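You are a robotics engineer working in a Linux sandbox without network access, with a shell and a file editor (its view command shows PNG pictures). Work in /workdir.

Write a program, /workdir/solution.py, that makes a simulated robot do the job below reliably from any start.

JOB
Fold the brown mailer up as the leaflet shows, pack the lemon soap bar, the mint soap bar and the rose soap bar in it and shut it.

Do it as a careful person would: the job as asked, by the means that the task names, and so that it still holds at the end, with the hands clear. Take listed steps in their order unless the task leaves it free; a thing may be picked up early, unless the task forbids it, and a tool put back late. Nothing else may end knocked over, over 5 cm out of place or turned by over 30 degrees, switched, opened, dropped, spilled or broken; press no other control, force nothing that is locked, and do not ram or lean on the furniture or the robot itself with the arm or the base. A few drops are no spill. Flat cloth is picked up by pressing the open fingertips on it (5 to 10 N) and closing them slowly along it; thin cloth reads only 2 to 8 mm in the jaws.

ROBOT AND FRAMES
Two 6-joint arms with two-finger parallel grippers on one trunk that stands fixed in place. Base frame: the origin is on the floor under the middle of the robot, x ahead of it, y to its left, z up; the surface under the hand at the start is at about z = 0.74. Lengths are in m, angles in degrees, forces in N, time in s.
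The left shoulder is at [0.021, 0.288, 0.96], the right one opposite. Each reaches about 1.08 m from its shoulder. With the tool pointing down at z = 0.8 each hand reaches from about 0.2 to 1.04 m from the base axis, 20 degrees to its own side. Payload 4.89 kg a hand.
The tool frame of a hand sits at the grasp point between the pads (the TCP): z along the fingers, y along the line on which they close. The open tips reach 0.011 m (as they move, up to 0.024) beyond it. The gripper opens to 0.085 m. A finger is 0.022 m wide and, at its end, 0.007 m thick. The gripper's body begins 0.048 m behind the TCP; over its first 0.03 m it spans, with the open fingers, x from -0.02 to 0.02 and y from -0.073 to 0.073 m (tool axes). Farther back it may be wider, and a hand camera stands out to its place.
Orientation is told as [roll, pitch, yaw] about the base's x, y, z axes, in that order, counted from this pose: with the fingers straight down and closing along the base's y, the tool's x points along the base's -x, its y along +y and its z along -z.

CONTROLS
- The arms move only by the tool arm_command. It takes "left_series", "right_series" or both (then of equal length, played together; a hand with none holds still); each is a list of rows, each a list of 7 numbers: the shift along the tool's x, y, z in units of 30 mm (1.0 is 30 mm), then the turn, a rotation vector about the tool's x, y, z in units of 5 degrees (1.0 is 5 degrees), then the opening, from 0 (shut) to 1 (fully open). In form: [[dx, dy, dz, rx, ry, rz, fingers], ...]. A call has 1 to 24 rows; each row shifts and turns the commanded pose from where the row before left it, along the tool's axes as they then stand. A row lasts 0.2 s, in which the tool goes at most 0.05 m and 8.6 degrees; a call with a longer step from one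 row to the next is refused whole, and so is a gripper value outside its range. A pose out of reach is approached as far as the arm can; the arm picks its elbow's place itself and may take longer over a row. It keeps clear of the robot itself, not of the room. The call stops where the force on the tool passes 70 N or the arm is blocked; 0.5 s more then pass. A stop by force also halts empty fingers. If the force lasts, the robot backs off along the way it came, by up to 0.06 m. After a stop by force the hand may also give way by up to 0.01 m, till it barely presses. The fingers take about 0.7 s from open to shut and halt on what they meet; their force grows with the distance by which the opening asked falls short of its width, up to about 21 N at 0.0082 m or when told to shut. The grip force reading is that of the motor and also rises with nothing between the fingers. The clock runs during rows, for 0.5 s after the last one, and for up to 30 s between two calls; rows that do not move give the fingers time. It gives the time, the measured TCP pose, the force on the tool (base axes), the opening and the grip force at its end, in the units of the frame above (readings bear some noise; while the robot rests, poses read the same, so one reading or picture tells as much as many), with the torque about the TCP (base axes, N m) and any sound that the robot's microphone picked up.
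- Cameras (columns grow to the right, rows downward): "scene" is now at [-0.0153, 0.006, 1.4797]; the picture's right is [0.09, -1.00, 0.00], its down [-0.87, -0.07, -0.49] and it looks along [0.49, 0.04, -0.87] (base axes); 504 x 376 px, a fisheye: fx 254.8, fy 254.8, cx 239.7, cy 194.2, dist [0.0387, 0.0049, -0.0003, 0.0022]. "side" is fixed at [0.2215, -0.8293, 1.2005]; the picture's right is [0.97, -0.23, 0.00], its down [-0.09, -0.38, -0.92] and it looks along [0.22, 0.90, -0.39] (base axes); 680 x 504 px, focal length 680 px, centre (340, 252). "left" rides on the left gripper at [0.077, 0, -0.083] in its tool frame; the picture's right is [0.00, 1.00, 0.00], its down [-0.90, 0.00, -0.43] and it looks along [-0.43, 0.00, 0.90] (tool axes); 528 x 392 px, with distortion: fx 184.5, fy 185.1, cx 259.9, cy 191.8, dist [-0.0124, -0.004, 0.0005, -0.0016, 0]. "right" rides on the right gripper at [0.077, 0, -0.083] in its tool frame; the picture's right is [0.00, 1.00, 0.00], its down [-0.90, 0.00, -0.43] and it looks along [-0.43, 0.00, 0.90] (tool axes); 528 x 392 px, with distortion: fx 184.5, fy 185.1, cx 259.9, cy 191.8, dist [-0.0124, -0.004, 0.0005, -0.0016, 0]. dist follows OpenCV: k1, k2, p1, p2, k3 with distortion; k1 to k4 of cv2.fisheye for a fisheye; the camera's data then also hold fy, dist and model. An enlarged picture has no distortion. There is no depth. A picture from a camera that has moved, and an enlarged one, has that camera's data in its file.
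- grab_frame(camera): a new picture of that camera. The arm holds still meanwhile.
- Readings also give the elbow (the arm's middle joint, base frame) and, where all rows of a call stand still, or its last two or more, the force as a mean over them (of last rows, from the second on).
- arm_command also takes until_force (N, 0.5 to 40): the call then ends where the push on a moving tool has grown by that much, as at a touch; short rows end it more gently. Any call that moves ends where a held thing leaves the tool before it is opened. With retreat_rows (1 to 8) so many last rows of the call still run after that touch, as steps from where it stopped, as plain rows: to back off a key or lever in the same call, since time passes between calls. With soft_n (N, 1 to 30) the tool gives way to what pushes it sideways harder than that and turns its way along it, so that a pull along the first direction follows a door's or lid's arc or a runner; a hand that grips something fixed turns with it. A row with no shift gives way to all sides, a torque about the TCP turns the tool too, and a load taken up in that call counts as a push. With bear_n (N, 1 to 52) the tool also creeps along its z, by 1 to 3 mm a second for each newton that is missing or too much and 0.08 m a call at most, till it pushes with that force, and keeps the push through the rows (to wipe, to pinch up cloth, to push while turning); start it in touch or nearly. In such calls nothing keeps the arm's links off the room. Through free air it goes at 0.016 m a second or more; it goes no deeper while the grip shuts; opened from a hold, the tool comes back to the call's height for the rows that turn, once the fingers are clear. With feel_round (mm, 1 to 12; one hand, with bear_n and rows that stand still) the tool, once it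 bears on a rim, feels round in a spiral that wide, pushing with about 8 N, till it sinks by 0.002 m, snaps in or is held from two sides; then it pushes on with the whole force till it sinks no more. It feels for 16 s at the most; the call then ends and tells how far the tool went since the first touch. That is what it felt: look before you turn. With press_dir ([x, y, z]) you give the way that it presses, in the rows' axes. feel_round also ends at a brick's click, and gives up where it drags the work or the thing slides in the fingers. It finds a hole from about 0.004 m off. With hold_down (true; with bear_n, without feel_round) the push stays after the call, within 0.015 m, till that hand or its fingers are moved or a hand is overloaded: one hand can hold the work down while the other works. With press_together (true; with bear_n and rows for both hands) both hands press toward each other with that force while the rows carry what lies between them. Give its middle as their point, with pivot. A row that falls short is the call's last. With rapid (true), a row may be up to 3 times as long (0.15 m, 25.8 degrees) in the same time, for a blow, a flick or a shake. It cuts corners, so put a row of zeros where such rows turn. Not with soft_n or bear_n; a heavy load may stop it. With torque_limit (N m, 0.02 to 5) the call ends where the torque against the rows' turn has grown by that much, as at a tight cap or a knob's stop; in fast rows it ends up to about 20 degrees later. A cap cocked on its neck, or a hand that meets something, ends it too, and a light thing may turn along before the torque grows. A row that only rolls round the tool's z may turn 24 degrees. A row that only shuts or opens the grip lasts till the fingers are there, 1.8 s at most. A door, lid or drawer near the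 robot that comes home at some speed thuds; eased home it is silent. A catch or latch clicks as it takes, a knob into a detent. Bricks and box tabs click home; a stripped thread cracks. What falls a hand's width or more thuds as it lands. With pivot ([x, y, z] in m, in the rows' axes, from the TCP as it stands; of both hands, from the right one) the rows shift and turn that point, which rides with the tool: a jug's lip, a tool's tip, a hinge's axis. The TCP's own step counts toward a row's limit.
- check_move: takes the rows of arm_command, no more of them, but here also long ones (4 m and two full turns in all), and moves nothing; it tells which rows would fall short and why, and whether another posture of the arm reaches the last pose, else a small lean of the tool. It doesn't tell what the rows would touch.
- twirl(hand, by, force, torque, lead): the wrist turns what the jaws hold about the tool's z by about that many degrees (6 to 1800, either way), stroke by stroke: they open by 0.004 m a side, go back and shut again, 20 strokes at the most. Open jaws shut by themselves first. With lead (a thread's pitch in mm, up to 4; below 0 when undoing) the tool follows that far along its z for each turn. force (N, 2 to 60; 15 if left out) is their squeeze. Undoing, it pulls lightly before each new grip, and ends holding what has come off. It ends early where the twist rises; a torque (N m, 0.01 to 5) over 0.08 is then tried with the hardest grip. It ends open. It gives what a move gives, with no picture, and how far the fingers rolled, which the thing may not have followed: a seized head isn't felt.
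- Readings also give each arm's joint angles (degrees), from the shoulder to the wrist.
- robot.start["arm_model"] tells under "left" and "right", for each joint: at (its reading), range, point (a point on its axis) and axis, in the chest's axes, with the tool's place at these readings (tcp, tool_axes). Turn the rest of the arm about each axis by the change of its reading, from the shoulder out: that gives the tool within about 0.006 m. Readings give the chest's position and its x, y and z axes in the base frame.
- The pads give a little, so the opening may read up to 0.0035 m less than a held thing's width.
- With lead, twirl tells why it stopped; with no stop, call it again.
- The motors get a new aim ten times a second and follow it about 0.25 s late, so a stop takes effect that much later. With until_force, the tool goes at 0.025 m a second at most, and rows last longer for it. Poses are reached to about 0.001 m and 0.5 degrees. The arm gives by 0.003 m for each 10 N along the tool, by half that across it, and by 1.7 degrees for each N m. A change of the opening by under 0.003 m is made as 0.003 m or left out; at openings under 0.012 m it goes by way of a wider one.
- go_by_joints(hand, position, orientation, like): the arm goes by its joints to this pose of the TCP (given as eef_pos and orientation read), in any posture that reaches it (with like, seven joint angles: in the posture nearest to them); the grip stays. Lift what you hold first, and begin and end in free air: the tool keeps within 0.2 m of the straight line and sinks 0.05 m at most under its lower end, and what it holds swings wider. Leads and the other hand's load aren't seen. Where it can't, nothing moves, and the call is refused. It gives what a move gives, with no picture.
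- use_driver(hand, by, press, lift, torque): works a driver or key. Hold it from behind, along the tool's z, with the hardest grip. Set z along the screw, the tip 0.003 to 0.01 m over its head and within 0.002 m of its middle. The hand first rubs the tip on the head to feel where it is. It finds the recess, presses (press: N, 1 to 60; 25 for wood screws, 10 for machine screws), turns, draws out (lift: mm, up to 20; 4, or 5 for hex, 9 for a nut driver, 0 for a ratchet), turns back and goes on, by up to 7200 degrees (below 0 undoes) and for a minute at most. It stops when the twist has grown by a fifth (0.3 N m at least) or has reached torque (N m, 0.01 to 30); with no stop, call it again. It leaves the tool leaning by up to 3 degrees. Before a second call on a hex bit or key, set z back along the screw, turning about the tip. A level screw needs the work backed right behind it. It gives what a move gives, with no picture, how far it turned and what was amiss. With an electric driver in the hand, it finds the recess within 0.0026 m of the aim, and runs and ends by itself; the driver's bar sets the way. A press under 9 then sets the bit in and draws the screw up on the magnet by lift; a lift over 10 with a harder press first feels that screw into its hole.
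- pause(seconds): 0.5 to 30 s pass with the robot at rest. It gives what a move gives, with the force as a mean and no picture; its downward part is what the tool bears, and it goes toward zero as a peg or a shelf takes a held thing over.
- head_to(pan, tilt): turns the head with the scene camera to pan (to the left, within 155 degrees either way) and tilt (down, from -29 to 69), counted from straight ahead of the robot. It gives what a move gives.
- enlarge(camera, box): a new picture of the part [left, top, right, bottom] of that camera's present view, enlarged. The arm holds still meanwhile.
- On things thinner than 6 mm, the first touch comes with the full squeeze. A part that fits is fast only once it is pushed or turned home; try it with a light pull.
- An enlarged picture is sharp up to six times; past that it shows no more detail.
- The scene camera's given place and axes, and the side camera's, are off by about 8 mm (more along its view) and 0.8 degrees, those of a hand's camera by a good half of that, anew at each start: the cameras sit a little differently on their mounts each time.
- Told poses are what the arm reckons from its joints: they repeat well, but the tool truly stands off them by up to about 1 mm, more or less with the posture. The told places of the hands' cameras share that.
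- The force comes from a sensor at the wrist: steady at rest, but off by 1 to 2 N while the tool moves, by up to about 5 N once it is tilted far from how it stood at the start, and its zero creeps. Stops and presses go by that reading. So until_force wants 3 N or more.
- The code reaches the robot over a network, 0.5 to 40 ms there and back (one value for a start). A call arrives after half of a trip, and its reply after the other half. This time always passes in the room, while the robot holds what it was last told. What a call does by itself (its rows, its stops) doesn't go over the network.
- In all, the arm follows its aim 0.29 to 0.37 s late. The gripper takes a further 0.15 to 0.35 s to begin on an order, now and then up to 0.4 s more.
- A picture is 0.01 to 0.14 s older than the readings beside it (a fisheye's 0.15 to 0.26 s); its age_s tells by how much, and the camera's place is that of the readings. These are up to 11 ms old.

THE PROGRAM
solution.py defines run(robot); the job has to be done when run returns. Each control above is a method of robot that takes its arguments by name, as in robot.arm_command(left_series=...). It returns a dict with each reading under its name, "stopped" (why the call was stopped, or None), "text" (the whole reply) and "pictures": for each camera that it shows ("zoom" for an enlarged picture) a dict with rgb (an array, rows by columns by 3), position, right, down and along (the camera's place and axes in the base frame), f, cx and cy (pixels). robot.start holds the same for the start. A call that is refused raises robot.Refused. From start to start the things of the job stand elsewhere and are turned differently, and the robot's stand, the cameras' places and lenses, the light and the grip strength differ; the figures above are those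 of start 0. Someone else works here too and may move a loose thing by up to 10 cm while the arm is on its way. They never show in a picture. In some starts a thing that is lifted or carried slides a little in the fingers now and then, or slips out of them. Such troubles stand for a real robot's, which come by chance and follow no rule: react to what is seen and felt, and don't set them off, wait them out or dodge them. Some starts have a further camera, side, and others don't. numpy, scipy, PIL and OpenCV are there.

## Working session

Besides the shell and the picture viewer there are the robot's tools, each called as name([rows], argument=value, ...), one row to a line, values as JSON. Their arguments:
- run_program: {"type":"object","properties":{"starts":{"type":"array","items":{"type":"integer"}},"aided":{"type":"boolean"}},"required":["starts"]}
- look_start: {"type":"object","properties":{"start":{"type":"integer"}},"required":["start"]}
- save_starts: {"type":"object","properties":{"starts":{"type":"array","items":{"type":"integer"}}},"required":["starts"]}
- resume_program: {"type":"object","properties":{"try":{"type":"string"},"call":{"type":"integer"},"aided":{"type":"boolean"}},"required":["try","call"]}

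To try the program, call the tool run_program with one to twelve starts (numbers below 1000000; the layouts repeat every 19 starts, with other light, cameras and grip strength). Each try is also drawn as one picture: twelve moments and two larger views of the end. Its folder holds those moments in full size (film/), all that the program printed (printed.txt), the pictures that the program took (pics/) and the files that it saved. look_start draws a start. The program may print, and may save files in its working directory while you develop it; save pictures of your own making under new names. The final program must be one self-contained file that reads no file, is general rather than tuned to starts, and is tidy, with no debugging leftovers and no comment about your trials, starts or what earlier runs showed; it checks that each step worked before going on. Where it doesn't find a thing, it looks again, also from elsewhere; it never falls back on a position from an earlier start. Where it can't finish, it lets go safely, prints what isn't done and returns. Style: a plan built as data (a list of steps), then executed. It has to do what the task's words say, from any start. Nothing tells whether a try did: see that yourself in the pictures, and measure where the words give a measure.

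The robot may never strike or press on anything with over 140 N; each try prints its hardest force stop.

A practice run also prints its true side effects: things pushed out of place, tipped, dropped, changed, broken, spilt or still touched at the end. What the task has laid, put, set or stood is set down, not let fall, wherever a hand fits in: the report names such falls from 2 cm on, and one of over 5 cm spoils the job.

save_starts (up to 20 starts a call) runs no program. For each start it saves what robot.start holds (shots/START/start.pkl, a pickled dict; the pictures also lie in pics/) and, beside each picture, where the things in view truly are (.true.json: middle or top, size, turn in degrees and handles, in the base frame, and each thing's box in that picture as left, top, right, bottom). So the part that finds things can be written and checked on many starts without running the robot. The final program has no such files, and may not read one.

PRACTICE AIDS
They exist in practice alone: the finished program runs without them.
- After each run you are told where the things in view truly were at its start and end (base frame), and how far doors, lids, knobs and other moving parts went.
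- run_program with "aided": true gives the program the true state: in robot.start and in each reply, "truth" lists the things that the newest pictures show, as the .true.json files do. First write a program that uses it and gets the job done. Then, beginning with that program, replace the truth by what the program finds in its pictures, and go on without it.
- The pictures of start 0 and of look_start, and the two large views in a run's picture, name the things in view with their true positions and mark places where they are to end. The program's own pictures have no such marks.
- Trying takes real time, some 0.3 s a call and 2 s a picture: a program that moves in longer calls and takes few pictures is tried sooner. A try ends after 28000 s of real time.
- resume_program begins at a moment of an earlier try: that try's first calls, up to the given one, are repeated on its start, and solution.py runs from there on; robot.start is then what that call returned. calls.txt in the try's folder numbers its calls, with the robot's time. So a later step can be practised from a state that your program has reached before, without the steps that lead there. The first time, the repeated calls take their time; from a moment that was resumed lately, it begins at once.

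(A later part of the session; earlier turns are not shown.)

```bash
cd /workdir; dev/l; dev/m
```

```text
runs/019_start0
hold | r tip [54.4 -8.   3.5] F [ 2.5 -5.1 24.4] | M[0.356, -0.044, 0.741]/-95.0/t0 RFE=-0.9 FW=80.9 RBE=-0.9 BW=78.2 LFE=-0.9 LLW=0.7 LIW=1.4 LWT=-1.3 | 
behind | l tip [-128.1   85.6   18.1] F [-1.5  2.2 -1.9] | M[0.357, -0.045, 0.741]/-96.0/t0 LBE=6 RFE=-0.9 LLW=-1.6 FW=80.9 RBE=-0.9 LWT=-1.3 BW=74.2 LIW=1.3 | 
e40 | l tip [-127.1   42.1   18.2] F [-0.8  2.7 -3. ] | M[0.357, -0.045, 0.741]/-96.0/t0 LBE=37.7 LWT=-1.3 RFE=-0.9 LIW=1.3 RBE=-0.9 FW=80.9 LLW=-1.5 BW=92.4 LFE=-0.9 | 
e100 | l tip [-96.8  18.6  17.7] F [-1.6  1.7 -1.6] | M[0.357, -0.045, 0.741]/-96.0/t0 LBE=93.7 LWT=-1.3 LFE=-0.9 RFE=-0.9 RBE=-0.8 FW=80.9 LLW=-1.5 BW=91.3 LIW=1.3 | 
emax | l tip [-61.9  30.9  18.3] F [-0.9  0.7 -1.1] | M[0.357, -0.045, 0.741]/-96.0/t0 LBE=151.7 RFE=-0.9 FW=80.9 BW=73.1 RBE=-0.8 LFE=-0.9 LWT=-1.3 LLW=-1.5 | 
   snap M[0.357, -0.045, 0.741]/-96.0/t0 LBE=151.8 RFE=-0.9 FW=80.9 BW=73.1 RBE=-0.8 LFE=-0.9 LWT=-1.3 LLW=-1.5
dwell | l tip [-61.6  30.8  18.2] F [-1.   0.5 -1.1] | M[0.357, -0.045, 0.741]/-96.0/t0 LBE=151.6 RFE=-0.9 FW=80.8 BW=73 RBE=-0.8 LFE=-0.9 LWT=-1.3 LLW=-1.5 | 
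done | M[0.357, -0.045, 0.741]/-96.0/t0 RFE=-0.9 FW=80.8 RBE=-0.8 BW=72.5 LIW=1.3 LWT=-1.3 LLW=-1.5 LBE=84.6 | 
behind | l tip [-128.2  -87.1   17.2] F [-1.3  0.2 -1.7] | M[0.357, -0.045, 0.741]/-96.0/t0 LFE=-0.9 RFE=-0.9 FW=80.8 RBE=-0.8 BW=72.5 LWT=-1.3 LIW=1.3 | 
e40 | l tip [-127.2  -43.2   17.7] F [-1.4 -2.  -2.3] | M[0.357, -0.045, 0.741]/-96.0/t0 LFE=32.4 LWT=-1.3 RFE=-0.9 FW=86.1 LIW=1.3 RBE=-0.8 LBE=84.6 BW=72.5 | 
e100 | l tip [-96.9 -19.5  17.8] F [-2.6 -0.9 -2.7] | M[0.357, -0.045, 0.741]/-96.0/t0 LFE=93.1 LBE=84.6 RFE=-0.9 LWT=-1.3 FW=87 RBE=-0.8 BW=72.5 LIW=1.3 | 
emax | l tip [-62.2 -31.3  17.6] F [-2.2  0.9 -1. ] | M[0.357, -0.045, 0.741]/-96.0/t0 LFE=161.7 RFE=-0.9 LBE=84.6 FW=75.1 RBE=-0.8 BW=72.5 LWT=-1.3 | 
   snap M[0.357, -0.045, 0.741]/-96.0/t0 LFE=161.7 RFE=-0.9 LBE=84.6 FW=75.1 RBE=-0.8 BW=72.5 LWT=-1.3
dwell | l tip [-62.3 -31.4  17.7] F [-1.4  1.2 -0.7] | M[0.357, -0.045, 0.741]/-96.0/t0 LFE=161.2 RFE=-0.9 LBE=84.6 FW=74.3 RBE=-0.8 BW=72.5 LWT=-1.3 | 
done | M[0.357, -0.045, 0.741]/-96.0/t0 RFE=-0.9 FW=74.3 RBE=-0.8 BW=72.5 LIW=1.3 LWT=-1.3 LFE=90.2 LBE=84.6 | 
   snap M[0.357, -0.045, 0.741]/-96.0/t0 RFE=-0.9 FW=74.3 RBE=-0.8 BW=72.5 LIW=1.3 LWT=-1.3 LFE=90.2 LBE=84.6
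END ears 93.0
hold | l tip [-35.1  -7.5   3. ] F [-3.  -4.6 23. ] | M[0.357, -0.045, 0.741]/-96.0/t0 LFE=76.1 FW=75.5 LBE=84.6 BW=72.3 RFE=-0.9 LWT=-1.3 | 
SHORT ['right'] [array([-93., -35.,  78.])] ["right hand out of reach, approached as far as the arm can: row 2 (row 2: the arm would meet the robot's body; short by 0.013 m and 7.0 degrees)", "right joints allow a turn about the tool's z of: [170.0, -170.0]"]
047_zoom.png 055_zoom.png 059_zoom.png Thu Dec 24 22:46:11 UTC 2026
```

View /workdir/pics/m.png

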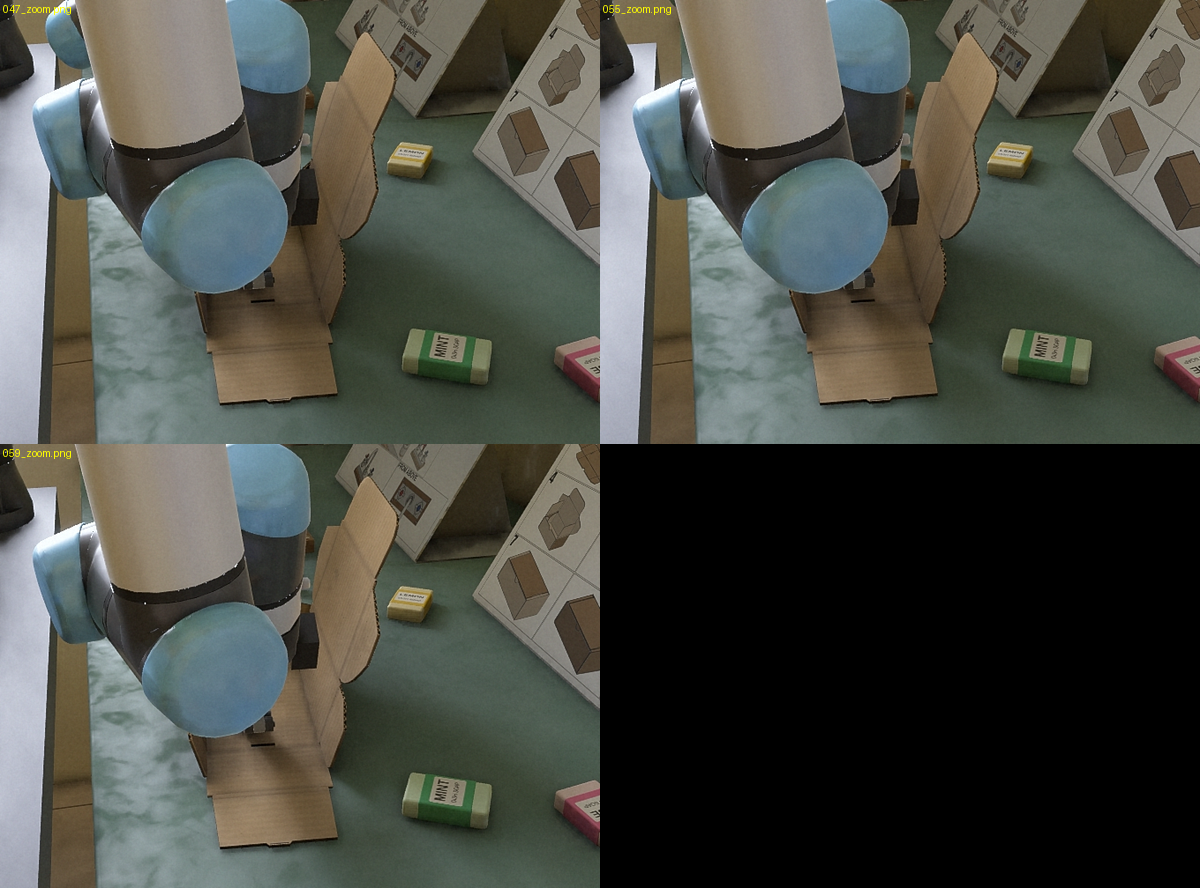

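```bash
cd /workdir; ls; ls dev; cat dev/lib0.py
```

```text
dev
pics
runs
shots
solution.py
start0
cam.py
e1.py
e2.py
e3.py
e4.py
e5.py
e6.py
e7.py
e8.py
l
lib0.py
m
mont.py
import numpy as np, cv2, json, time
from scipy.spatial.transform import Rotation as Rot
np.set_printoptions(precision=4, suppress=True, linewidth=200)
R0 = np.diag([-1., 1., -1.])
def rpy(r, p, y): return Rot.from_euler('xyz', [r, p, y], degrees=True).as_matrix() @ R0
def to_rpy(R): return Rot.from_matrix(R @ R0).as_euler('xyz', degrees=True)
def unit(v): v = np.asarray(v, float); return v / np.linalg.norm(v)
def Rax(ax, d): return Rot.from_rotvec(unit(ax) * np.radians(d)).as_matrix()
def Rz(d): return Rax([0,0,1], d)
def Rx(d): return Rax([1,0,0], d)
def Ry(d): return Rax([0,1,0], d)
H = ('left', 'right')
_log = open('log.txt', 'w')
def print(*a): _log.write(' '.join(str(x) for x in a) + '\n'); _log.flush()
class Bot:
    def __init__(s, robot):
        s.r = robot; s.last = robot.start
        s.cmd = {h: s.meas(h) for h in H}
        s.g = {h: min(1., max(0., s.last[h + '_grip_width'] / .085)) for h in H}
        for h in H:
            if s.g[h] < .03: s.g[h] = 0.
    def meas(s, h): return np.array(s.last[h + '_eef_pos']), rpy(*s.last[h + '_orientation'])
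    def F(s, h): return np.array(s.last[h + '_force'])
    def rows(s, h, way, v, w):
        p, R = s.cmd[h]; g = s.g[h]; out = []
        for q in way:
            p1, R1 = q[0], q[1]; g1 = q[2] if len(q) > 2 and q[2] is not None else g
            rv = Rot.from_matrix(R.T @ R1).as_rotvec()
            n = max(1, int(np.ceil(max(np.linalg.norm(p1 - p) / v, np.degrees(np.linalg.norm(rv)) / w) - 1e-6)))
            for i in range(1, n + 1):
                out.append((p + (p1 - p) * i / n, R @ Rot.from_rotvec(rv * i / n).as_matrix(), g + (g1 - g) * i / n))
            p, R, g = p1, R1, g1
        return out
    def go(s, left=None, right=None, v=.04, w=8., **kw):
        tr = {h: s.rows(h, way, v, w) for h, way in (('left', left), ('right', right)) if way}
        n = max(len(t) for t in tr.values())
        for h in tr: tr[h] += [tr[h][-1]] * (n - len(tr[h]))
        for a in range(0, n, 24):
            args = {}
            for h, t in tr.items():
                p, R = s.cmd[h]; rows = []
                for p1, R1, g in t[a:a + 24]:
                    rows.append([*map(float, R.T @ (p1 - p) / .03), *map(float, Rot.from_matrix(R.T @ R1).as_rotvec(degrees=True) / 5), float(np.clip(g,0,1))])
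                    p, R = p1, R1
                args[h + '_series'] = rows; s.cmd[h] = (p, R); s.g[h] = g
            s.last = s.r.arm_command(**args, **kw)
            if s.last['stopped']:
                print('STOPPED', s.last['stopped'][:110])
                raise RuntimeError('stop')
            bad = [h for h in tr if np.linalg.norm(s.meas(h)[0] - s.cmd[h][0]) > .004 + np.linalg.norm(s.F(h)) * .0005]
            if bad:
                print('SHORT', bad, [np.round((s.meas(h)[0] - s.cmd[h][0]) * 1000) for h in bad], [l for l in s.last['text'].split('\n') if not l.startswith(('left_', 'right_', 'clock', 'chest', 'head', 'truth')) and len(l) < 600][:3])
                for h in bad: s.cmd[h] = s.meas(h)
                raise RuntimeError('short')
        return s.last
    def show(s, tag=''):
        for h in H:
            p, R = s.meas(h)
            print(tag, h, 'p', p, 'err', (p - s.cmd[h][0]) * 1000, 'aerr %.1f' % np.degrees(Rot.from_matrix(R.T @ s.cmd[h][1]).magnitude()), 'F', s.F(h), 'w', s.last[h + '_grip_width'])
TIP = .024
class Fr:
    """mailer frame; u right, v to the lid, w up, mm"""
    def __init__(s, x, y, yaw): s.o = np.array([x, y, .74]); s.R = Rz(yaw); s.yaw = yaw
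    def P(s, u, v, w): return s.o + s.R @ np.array([u, v, w]) / 1000
    def inv(s, p): return s.R.T @ (np.asarray(p) - s.o) * 1000
    def ori(s, spin=0, lu=0, lv=0):
        """spin 0: camera toward -v. lu/lv: the body leans toward +u/+v"""
        return s.R @ Ry(lu) @ Rx(-lv) @ Rz(90 + spin) @ R0
    def T(s, u, v, w, R, g=None, tip=TIP): return (s.P(u, v, w) - R[:, 2] * tip, R, g)
def frame(rep):
    m = [t for t in rep['truth'] if t['name'] == 'brown mailer'][0]
    return Fr(m['centre'][0], m['centre'][1], m['yaw'])
def angles(rep):
    out = []
    for t in rep['truth']:
        if t['name'] == 'brown mailer': out.append('M%s/%s/t%s' % (t['centre'], t['yaw'], t['tilt']))
        elif 'now' in t and 'mailer' in t['name'] and abs(t['now']) > .25:
            out.append(''.join(w[0] for w in t['name'].split()[2:]).upper() + '=%g' % t['now'])
    return ' '.join(out)
def st(b, M, tag, hs=H):
    s = tag
    for h in hs:
        p, R = b.meas(h)
        s += ' | %s tip %s F %s' % (h[0], np.round(M.inv(p + R[:, 2] * TIP), 1), np.round(M.R.T @ b.F(h), 1))
    print(s, '|', angles(b.last), '|', [l for l in b.last['text'].split('\n') if 'sound' in l.lower() or 'heard' in l.lower()] or '')
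def cs(a): return np.cos(np.radians(a)), np.sin(np.radians(a))
class Flap:
    """flat flap: hinge point h(u,v), outward d, length L"""
    def __init__(s, M, h, d, L, R): s.M, s.h, s.d, s.L, s.R = M, np.array(h, float), np.array(d, float), L, R
    def at(s, r, w): return s.M.T(*(s.h + s.d * (r + 11)), w, s.R, 0.)
    def edge(s, a, pre): c, n = cs(a); return s.at((s.L - pre) * c, (s.L - pre) * n - a / 30)
    def face(s, a, h=14):
        c, n = cs(a)
        if a <= 90: return s.at(s.L * c + 1.35 * n, max(2, s.L * n - h))
        return s.at((s.L - h) * c + 1.35 * n, 1.35 + (s.L - h) * n - 1.35 * c)
def hold(M, u, v, R, deep=-6): return [M.T(u, v, 40, R, 0.), M.T(u, v, 9, R), M.T(u, v, 3, R), M.T(u, v, deep, R)]
def lift(b, M, hand, f, pre):
    b.go(**{hand: [f.at(f.L + 5, 30), f.at(f.L + 5, 6), f.at(f.L + 5, 0), f.at(f.L, 0), f.at(f.L - pre, 0)]}); st(b, M, 'edge', [hand])
    b.go(**{hand: [f.edge(a, pre) for a in (3, 8, 15, 25, 35, 45, 55, 62)]}); st(b, M, 'a62', [hand])
    b.go(**{hand: [f.edge(48, pre * .7), f.edge(35, pre / 3), f.edge(30, -6), f.at(f.L + 3, 8)] + [f.face(a) for a in range(30, 91, 12)]}); st(b, M, 'a90', [hand])
def cyc(b, M, hand, f, a1, dwell=0):
    b.go(**{hand: [f.face(a) for a in list(np.arange(90, a1, 15)) + [a1]]}); st(b, M, 'push %d' % a1, [hand])
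    if dwell: b.last = b.r.pause(seconds=dwell); st(b, M, 'dwell', [hand])
    b.go(**{hand: [f.face(a) for a in np.arange(a1 - 15, 55, -20)]}); st(b, M, '   back', [])
def tiplen(w): return (24 - 56.9 + np.sqrt(57.15 ** 2 - (w / 2 - 5.4) ** 2)) / 1000
def G(M, u, v, w, R, width=0.): return M.T(u, v, w, R, width / 85, tiplen(width))
PIV = {'left outer wall': (-93, 0), 'right outer wall': (93, 0), 'back wall': (0, 51.7), 'front wall': (0, -51.7)}
CEN = {'left lid wing': (-105.5, 164.2), 'right lid wing': (105.5, 164.2), 'left back ear': (-112.7, 81.5), 'right back ear': (112.7, 81.5), 'left front ear': (-112.7, -81.5), 'right front ear': (112.7, -81.5),
       'left inner wall': (-193.8, 0), 'right inner wall': (193.8, 0), 'left wall top': (-159.7, 0), 'right wall top': (159.7, 0), 'left outer wall': (-124.7, 0), 'right outer wall': (124.7, 0), 'tuck flap': (0, 242.3), 'lid': (0, 164.4), 'back wall': (0, 83.2), 'front wall': (0, -82.5)}
def frame(rep):
    A, B = [], []
    for t in rep['truth']:
        n = t['name'][13:]
        if t['name'] == 'brown mailer': A.append((0, 0)); B.append(t['centre'][:2]); yaw0 = t['yaw']
        if t['name'].startswith('brown mailer '):
            if n in PIV: A.append(PIV[n]); B.append(t['pivot'][:2])
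            if n in CEN and t['centre'][2] < .7435: A.append(CEN[n]); B.append(t['centre'][:2])
    A = np.array(A) / 1000; B = np.array(B); a, b_ = A - A.mean(0), B - B.mean(0)
    yaw = np.degrees(np.arctan2((a[:, 0] * b_[:, 1] - a[:, 1] * b_[:, 0]).sum(), (a * b_).sum())) if len(A) > 2 else yaw0
    o = B.mean(0) - Rz(yaw)[:2, :2] @ A.mean(0)
    return Fr(o[0], o[1], yaw)
def snap(b, box=(170, 150, 510, 480), cam='side'):
    b.last = b.r.enlarge(camera=cam, box=list(box)); print('   snap', angles(b.last))
def wait(b, M, s, tag='dwell', hs=H): b.last = b.r.pause(seconds=s); st(b, M, tag, hs)
def ang(b, name):
    for t in b.last['truth']:
        if t['name'] == 'brown mailer ' + name: return t['now']
def snap(b, box=(170, 150, 510, 480), cam='side'):
    print('   snap', angles(b.r.enlarge(camera=cam, box=list(box))))
class Panel:
    """panel hinged at h (u,v), reaching L along d, worked by a closed finger whose face is half from its middle"""
    def __init__(s, b, M, hand, h, d, L, R, half): s.b, s.M, s.hand, s.h, s.d, s.L, s.R, s.half = b, M, hand, np.array(h, float), np.array(d, float), L, R, half
    def at(s, r, w, R=None):
        R = s.R if R is None else R
        z = s.M.R.T @ R[:, 2]; sn = z[:2] @ s.d; c = np.sqrt(1 - sn * sn)
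        return s.M.T(*(s.h + s.d * (r + s.half * c)), w + s.half * sn, R, 0.)
    def go(s, way, **kw): return s.b.go(**{s.hand: way}, **kw)
    def push(s): return float((s.M.R.T @ s.b.F(s.hand))[:2] @ s.d)
    def lift(s, Ft=10, top=50):
        L = s.L; at = s.at; r = L - 3
        s.go([at(L + 5, 25), at(L + 5, 7), at(L + 4, 3), at(L + 2, 1.5), at(L + 1, .7), at(L, 0), at(L - 1, -.2), at(L - 2, -.3), at(r, -.3)])
        for i in range(4):
            if abs(s.push() - Ft) < 1.5: break
            r -= np.clip((Ft - s.push()) / 2.2, -3, 3.5); s.go([at(r, -.3)])
        st(s.b, s.M, 'edge pre %.1f' % (L - r), [s.hand])
        s.go([at((r + a / 40) * cs(a)[0], (r + a / 40) * cs(a)[1]) for a in [3, 8] + list(np.linspace(15, top, 4))])
        st(s.b, s.M, 'lifted', [s.hand]); s.r = r
    def off(s, top=50):
        s.go([s.at((s.r + 2) * cs(top - 12)[0], (s.r + 2) * cs(top - 12)[1]), s.at((s.L + 2) * cs(top - 24)[0], (s.L + 2) * cs(top - 24)[1]), s.at(s.L + 6, s.L * cs(top - 28)[1]), s.at(s.L + 5, 5)])
    def face(s, a, h=14):
        c, n = cs(a)
        if a <= 90: return s.at(s.L * c + 1.35 * n, max(4, s.L * n - h))
        return s.at((s.L - h) * c + 1.35 * n, 1.35 + (s.L - h) * n - 1.35 * c)

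def _lift(s, Ft=13, top=36):
    L = s.L; at = s.at; r = L - 4
    s.go([at(L + 5, 25), at(L + 5, 7), at(L + 4, 3), at(L + 2, 1.5), at(L + 1, .8), at(L, .3), at(L - 1, 0), at(L - 2.5, 0), at(r, 0)])
    def edge(): return s.push() - .7 * max(0, s.b.F(s.hand)[2] - 1)
    for i in range(4):
        if Ft * .6 < edge() < Ft * 1.2: break
        r -= np.clip((Ft * .85 - edge()) / 2.2, -3, 3.5); s.go([at(r, 0)])
    st(s.b, s.M, 'edge pre %.1f' % (L - r), [s.hand])
    s.go([at(r * cs(a)[0], r * cs(a)[1]) for a in (2, 5)]); f5 = s.push()
    r -= np.clip((Ft - f5) / 2.5, -2, 3)
    s.go([at(r * cs(a)[0], r * cs(a)[1]) for a in [6] + list(np.linspace(13, top, 4))])
    st(s.b, s.M, 'f5 %.1f pre %.1f lifted' % (f5, L - r), [s.hand]); s.r = r
    s.L = r + Ft / 2.6; print('   L now %.1f' % s.L)
def _off(s, top=36):
    s.go([s.at((s.r + 1) * cs(top - 10)[0], (s.r + 1) * cs(top - 10)[1]), s.at((s.r + 3) * cs(top - 20)[0], (s.r + 3) * cs(top - 20)[1]), s.at(s.L + 4, s.L * cs(top - 24)[1]), s.at(s.L + 4, 3.5)])
def _face(s, a, h=14):
    c, n = cs(a)
    if a <= 90: return s.at(s.L * c + 1.35 * n - np.interp(a, [45, 70], [2, 0]), max(3, s.L * n - np.interp(a, [55, 90], [7, h])))
    return s.at((s.L - h) * c + 1.35 * n, 1.35 + (s.L - h) * n - 1.35 * c)
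Panel.lift, Panel.off, Panel.face = _lift, _off, _face
```

```bash
cd /workdir; cat dev/e7.py; echo ------; cat dev/e8.py; echo -----; cat dev/l; cat dev/m; cat dev/cam.py
```

```text
def HW(s): return ('right', 'left') if s > 0 else ('left', 'right')
def front_wall(b):
    M = frame(b.last)
    RL = M.ori(0, lu=-25, lv=15)
    f = Panel(b, M, 'right', (28, -51.7), (0, -1), 62.8, M.ori(0), 11)
    b.go(left=[M.T(-10, 40, 150, RL, 0.)] + hold(M, 18, 28, RL, -9), right=[M.T(140, -100, 200, f.R, 0.), f.at(70, 100), f.at(68, 30)])
    f.lift(); f.off(); st(b, M, 'off', [])
    f.go([f.face(a) for a in (9, 18, 28, 40, 52, 64, 77, 90)])
    cyc(b, M, 'right', f, 146, 5)
    b.go(right=[f.at(45, 110), M.T(120, -60, 130, f.R)], left=[M.T(18, 28, 20, RL), M.T(0, 50, 60, RL)])
def back_wall(b):
    M = frame(b.last)
    RL = M.ori(0, lu=-28, lv=-14); H3 = 214.2; U = -20
    f = Panel(b, M, 'right', (U, H3), (0, 1), 58.5, M.ori(90, lv=-10), 7)
    b.go(left=[M.T(U - 10, 132, 60, RL, 0.)] + hold(M, U - 10, 132, RL, -8), right=[M.T(150, 240, 130, f.R, 0.), f.at(65, 80), f.at(65, 30)])
    f.lift(); f.off(); st(b, M, 'off', [])
    RV = M.ori(90)
    def pad(r, w, width): return G(M, U, H3 + r - width / 2, w, RV, width)
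    L = f.L
    f.go([f.at(L + 4, 30)] + [pad(L + 5, 36, 70)] * 3 + [pad(L + 5, 12, 70), pad(L + 4, 4.5, 70)]); st(b, M, 'astride', ['right'])
    f.go([pad(L * cs(a)[0] - 1, max(4.5, L * cs(a)[1] - 7), 70) for a in (10, 20, 32, 45, 58)] + [pad(L * cs(70)[0], 42, 50), pad(L * cs(78)[0], 36, 25)] + [pad(0, 33, 0)] * 3); st(b, M, 'pinch'); print(b.last['right_grip_width'], b.last['right_grasp_force'])
    RL = M.ori(-90, lu=-22)
    b.go(left=[M.T(U - 10, 132, 20, b.cmd['left'][1]), M.T(-150, 80, 110, RL), M.T(-152, 10, 100, RL)] + hold(M, -152, 10, RL, -9)); st(b, M, 'rehold')
    def zz(a, lean=0, ext=0):
        c, n = cs(a); c3, n3 = cs(90 - lean)
        return G(M, U, 51.7 + (162.5 + ext) * c + 31.6 * c3, 1.35 + (162.5 + ext) * n + 31.6 * n3, M.ori(90, lv=lean), 0)
    b.go(right=[zz(a) for a in (3, 10, 20, 30, 40)]); st(b, M, 'p40')
    b.go(right=[zz(a) for a in (50, 60, 70, 80, 90)]); st(b, M, 'p90')
    b.go(right=[zz(a) for a in (100, 110, 120, 130)]); st(b, M, 'p130')
    b.go(right=[zz(a, -6) for a in (138, 146)]); st(b, M, 'p146')
    snap(b)
    wait(b, M, 5)
    b.go(right=[zz(a) for a in (135, 125, 115, 105, 95, 85)]); st(b, M, 'p85')
    p = zz(85)
    b.go(right=[(p[0], p[1], .5), (p[0], p[1], .7), (p[0], p[1], .7), (p[0] - p[1][:, 2] * .05, p[1], .7)]); st(b, M, 'free')
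    b.go(left=[M.T(-152, 10, 20, RL), M.T(-152, -10, 100, RL)], right=[M.T(120, -20, 260, M.ori(0), 0.), M.T(190, -40, 150, M.ori(0), 0.)])
    snap(b)
def run(robot):
    b = Bot(robot)
    front_wall(b); print('END front', b.last['clock'])
    back_wall(b); print('END back', b.last['clock'])
------
def HW(s): return ('right', 'left') if s > 0 else ('left', 'right')
def press(M, u, v, R, deep): return [M.T(u, v, 30, R, 0.), M.T(u, v, 12, R), M.T(u, v, 8, R), M.T(u, v, 5.5, R), M.T(u, v, 3, R), M.T(u, v, 0, R), M.T(u, v, deep, R)]
def ear(b, M, s, t, emax=165):
    W, Hh = HW(s); R = M.ori(0, lu=25 * s, lv=-22 if t > 0 else 0)
    def at(e, r=33, gap=0, w=18):
        c, n = cs(e); off = 1.35 + gap + 9.5 * abs(n) + 10 * abs(c)
        return M.T(s * (90 + r * c + n * off), t * (53 - r * n + c * off), w, R, 0.)
    b.go(**{W: [M.T(s * 172, t * 20, 80, R, 0.), M.T(s * 172, t * 80, 40, R, 0.), at(0, 75, 22, 22), at(0, 38, 22)]}); st(b, M, 'behind', [W])
    b.go(**{W: [at(0, 38), at(20, 37), at(40, 35)]}); st(b, M, 'e40', [W])
    b.go(**{W: [at(e) for e in (60, 80, 100)]}); st(b, M, 'e100', [W])
    b.go(**{W: [at(e) for e in (120, 140, emax)]}); st(b, M, 'emax', [W])
    if s < 0: snap(b)
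    wait(b, M, 2, hs=[W])
    b.go(**{W: [at(e) for e in (140, 120, 100, 80, 60)] + [at(50, 33, 15, 30), M.T(s * 172, t * 20, 80, R, 0.)]}); st(b, M, 'done', [])
def ears(b, s):
    M = frame(b.last); W, Hh = HW(s)
    R = M.ori(0, lu=-25 * s if s < 0 else -15 * s); u0 = 55 if s < 0 else -35
    b.go(**{Hh: [M.T(-s * 150, -20, 110, R, 0.), M.T(u0, -8, 90, R, 0.)] + press(M, u0, -8, R, -5), W: [M.T(s * 172, -20, 100, M.ori(0, lu=25 * s), 0.)]}); st(b, M, 'hold', [Hh])
    ear(b, M, s, 1); ear(b, M, s, -1); snap(b)
    if s < 0: b.go(**{Hh: [M.T(u0, -8, 20, R), M.T(u0 + 20, -8, 90, R), M.T(-150 * s, -20, 110, R)]})
def run(robot):
    b = Bot(robot)
    ears(b, -1); print('END ears', b.last['clock'])
    ears(b, 1); print('END ears', b.last['clock'])
-----
#!/bin/bash
cd /workdir; for d in $(ls -d runs/* | tail -${1:-1}); do echo $d; cat $d/log.txt | cut -c1-260; ls $d/pics | grep png | grep -v ^000 | tr '\n' ' '; done; date
#!/bin/bash
cd /workdir; rm -f pics/m.png; d=$(ls -d runs/* | tail -1); f=$(ls $d/pics/*zoom.png 2>/dev/null); [ -z "$f" ] && f=$(ls $d/film/*.png | tail -2); python3 dev/mont.py pics/m.png ${1:-2} ${2:-600} $f
import numpy as np, cv2, json
def load(f):
    c=json.load(open(f.replace('.png','.json'))); c['rgb']=cv2.imread(f)[:,:,::-1].copy(); return c
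def project(c,P):
    P=np.asarray(P,float)-np.array(c['position'])
    x,y,z=P@np.array(c['right']),P@np.array(c['down']),P@np.array(c['along'])
    x,y=x/z,y/z
    if c.get('model')=='fisheye':
        r=np.hypot(x,y)+1e-12; t=np.arctan(r); k=c['dist']; s=t*(1+k[0]*t**2+k[1]*t**4+k[2]*t**6+k[3]*t**8)/r; x,y=x*s,y*s
    elif 'dist' in c:
        k1,k2,p1,p2,k3=c['dist']; r2=x*x+y*y; s=1+k1*r2+k2*r2**2+k3*r2**3
        x,y=x*s+2*p1*x*y+p2*(r2+2*x*x), y*s+p1*(r2+2*y*y)+2*p2*x*y
    return np.stack([c['f']*x+c['cx'],c.get('fy',c['f'])*y+c['cy']],-1)
def rect(c,o,u,v,ur,vr,res):
    U,V=np.meshgrid(np.arange(ur[0],ur[1],res),np.arange(vr[1],vr[0],-res))
    P=np.array(o)+U[...,None]*np.array(u)+V[...,None]*np.array(v)
    q=project(c,P).astype(np.float32)
    return cv2.remap(c['rgb'],q[...,0],q[...,1],cv2.INTER_CUBIC)
```

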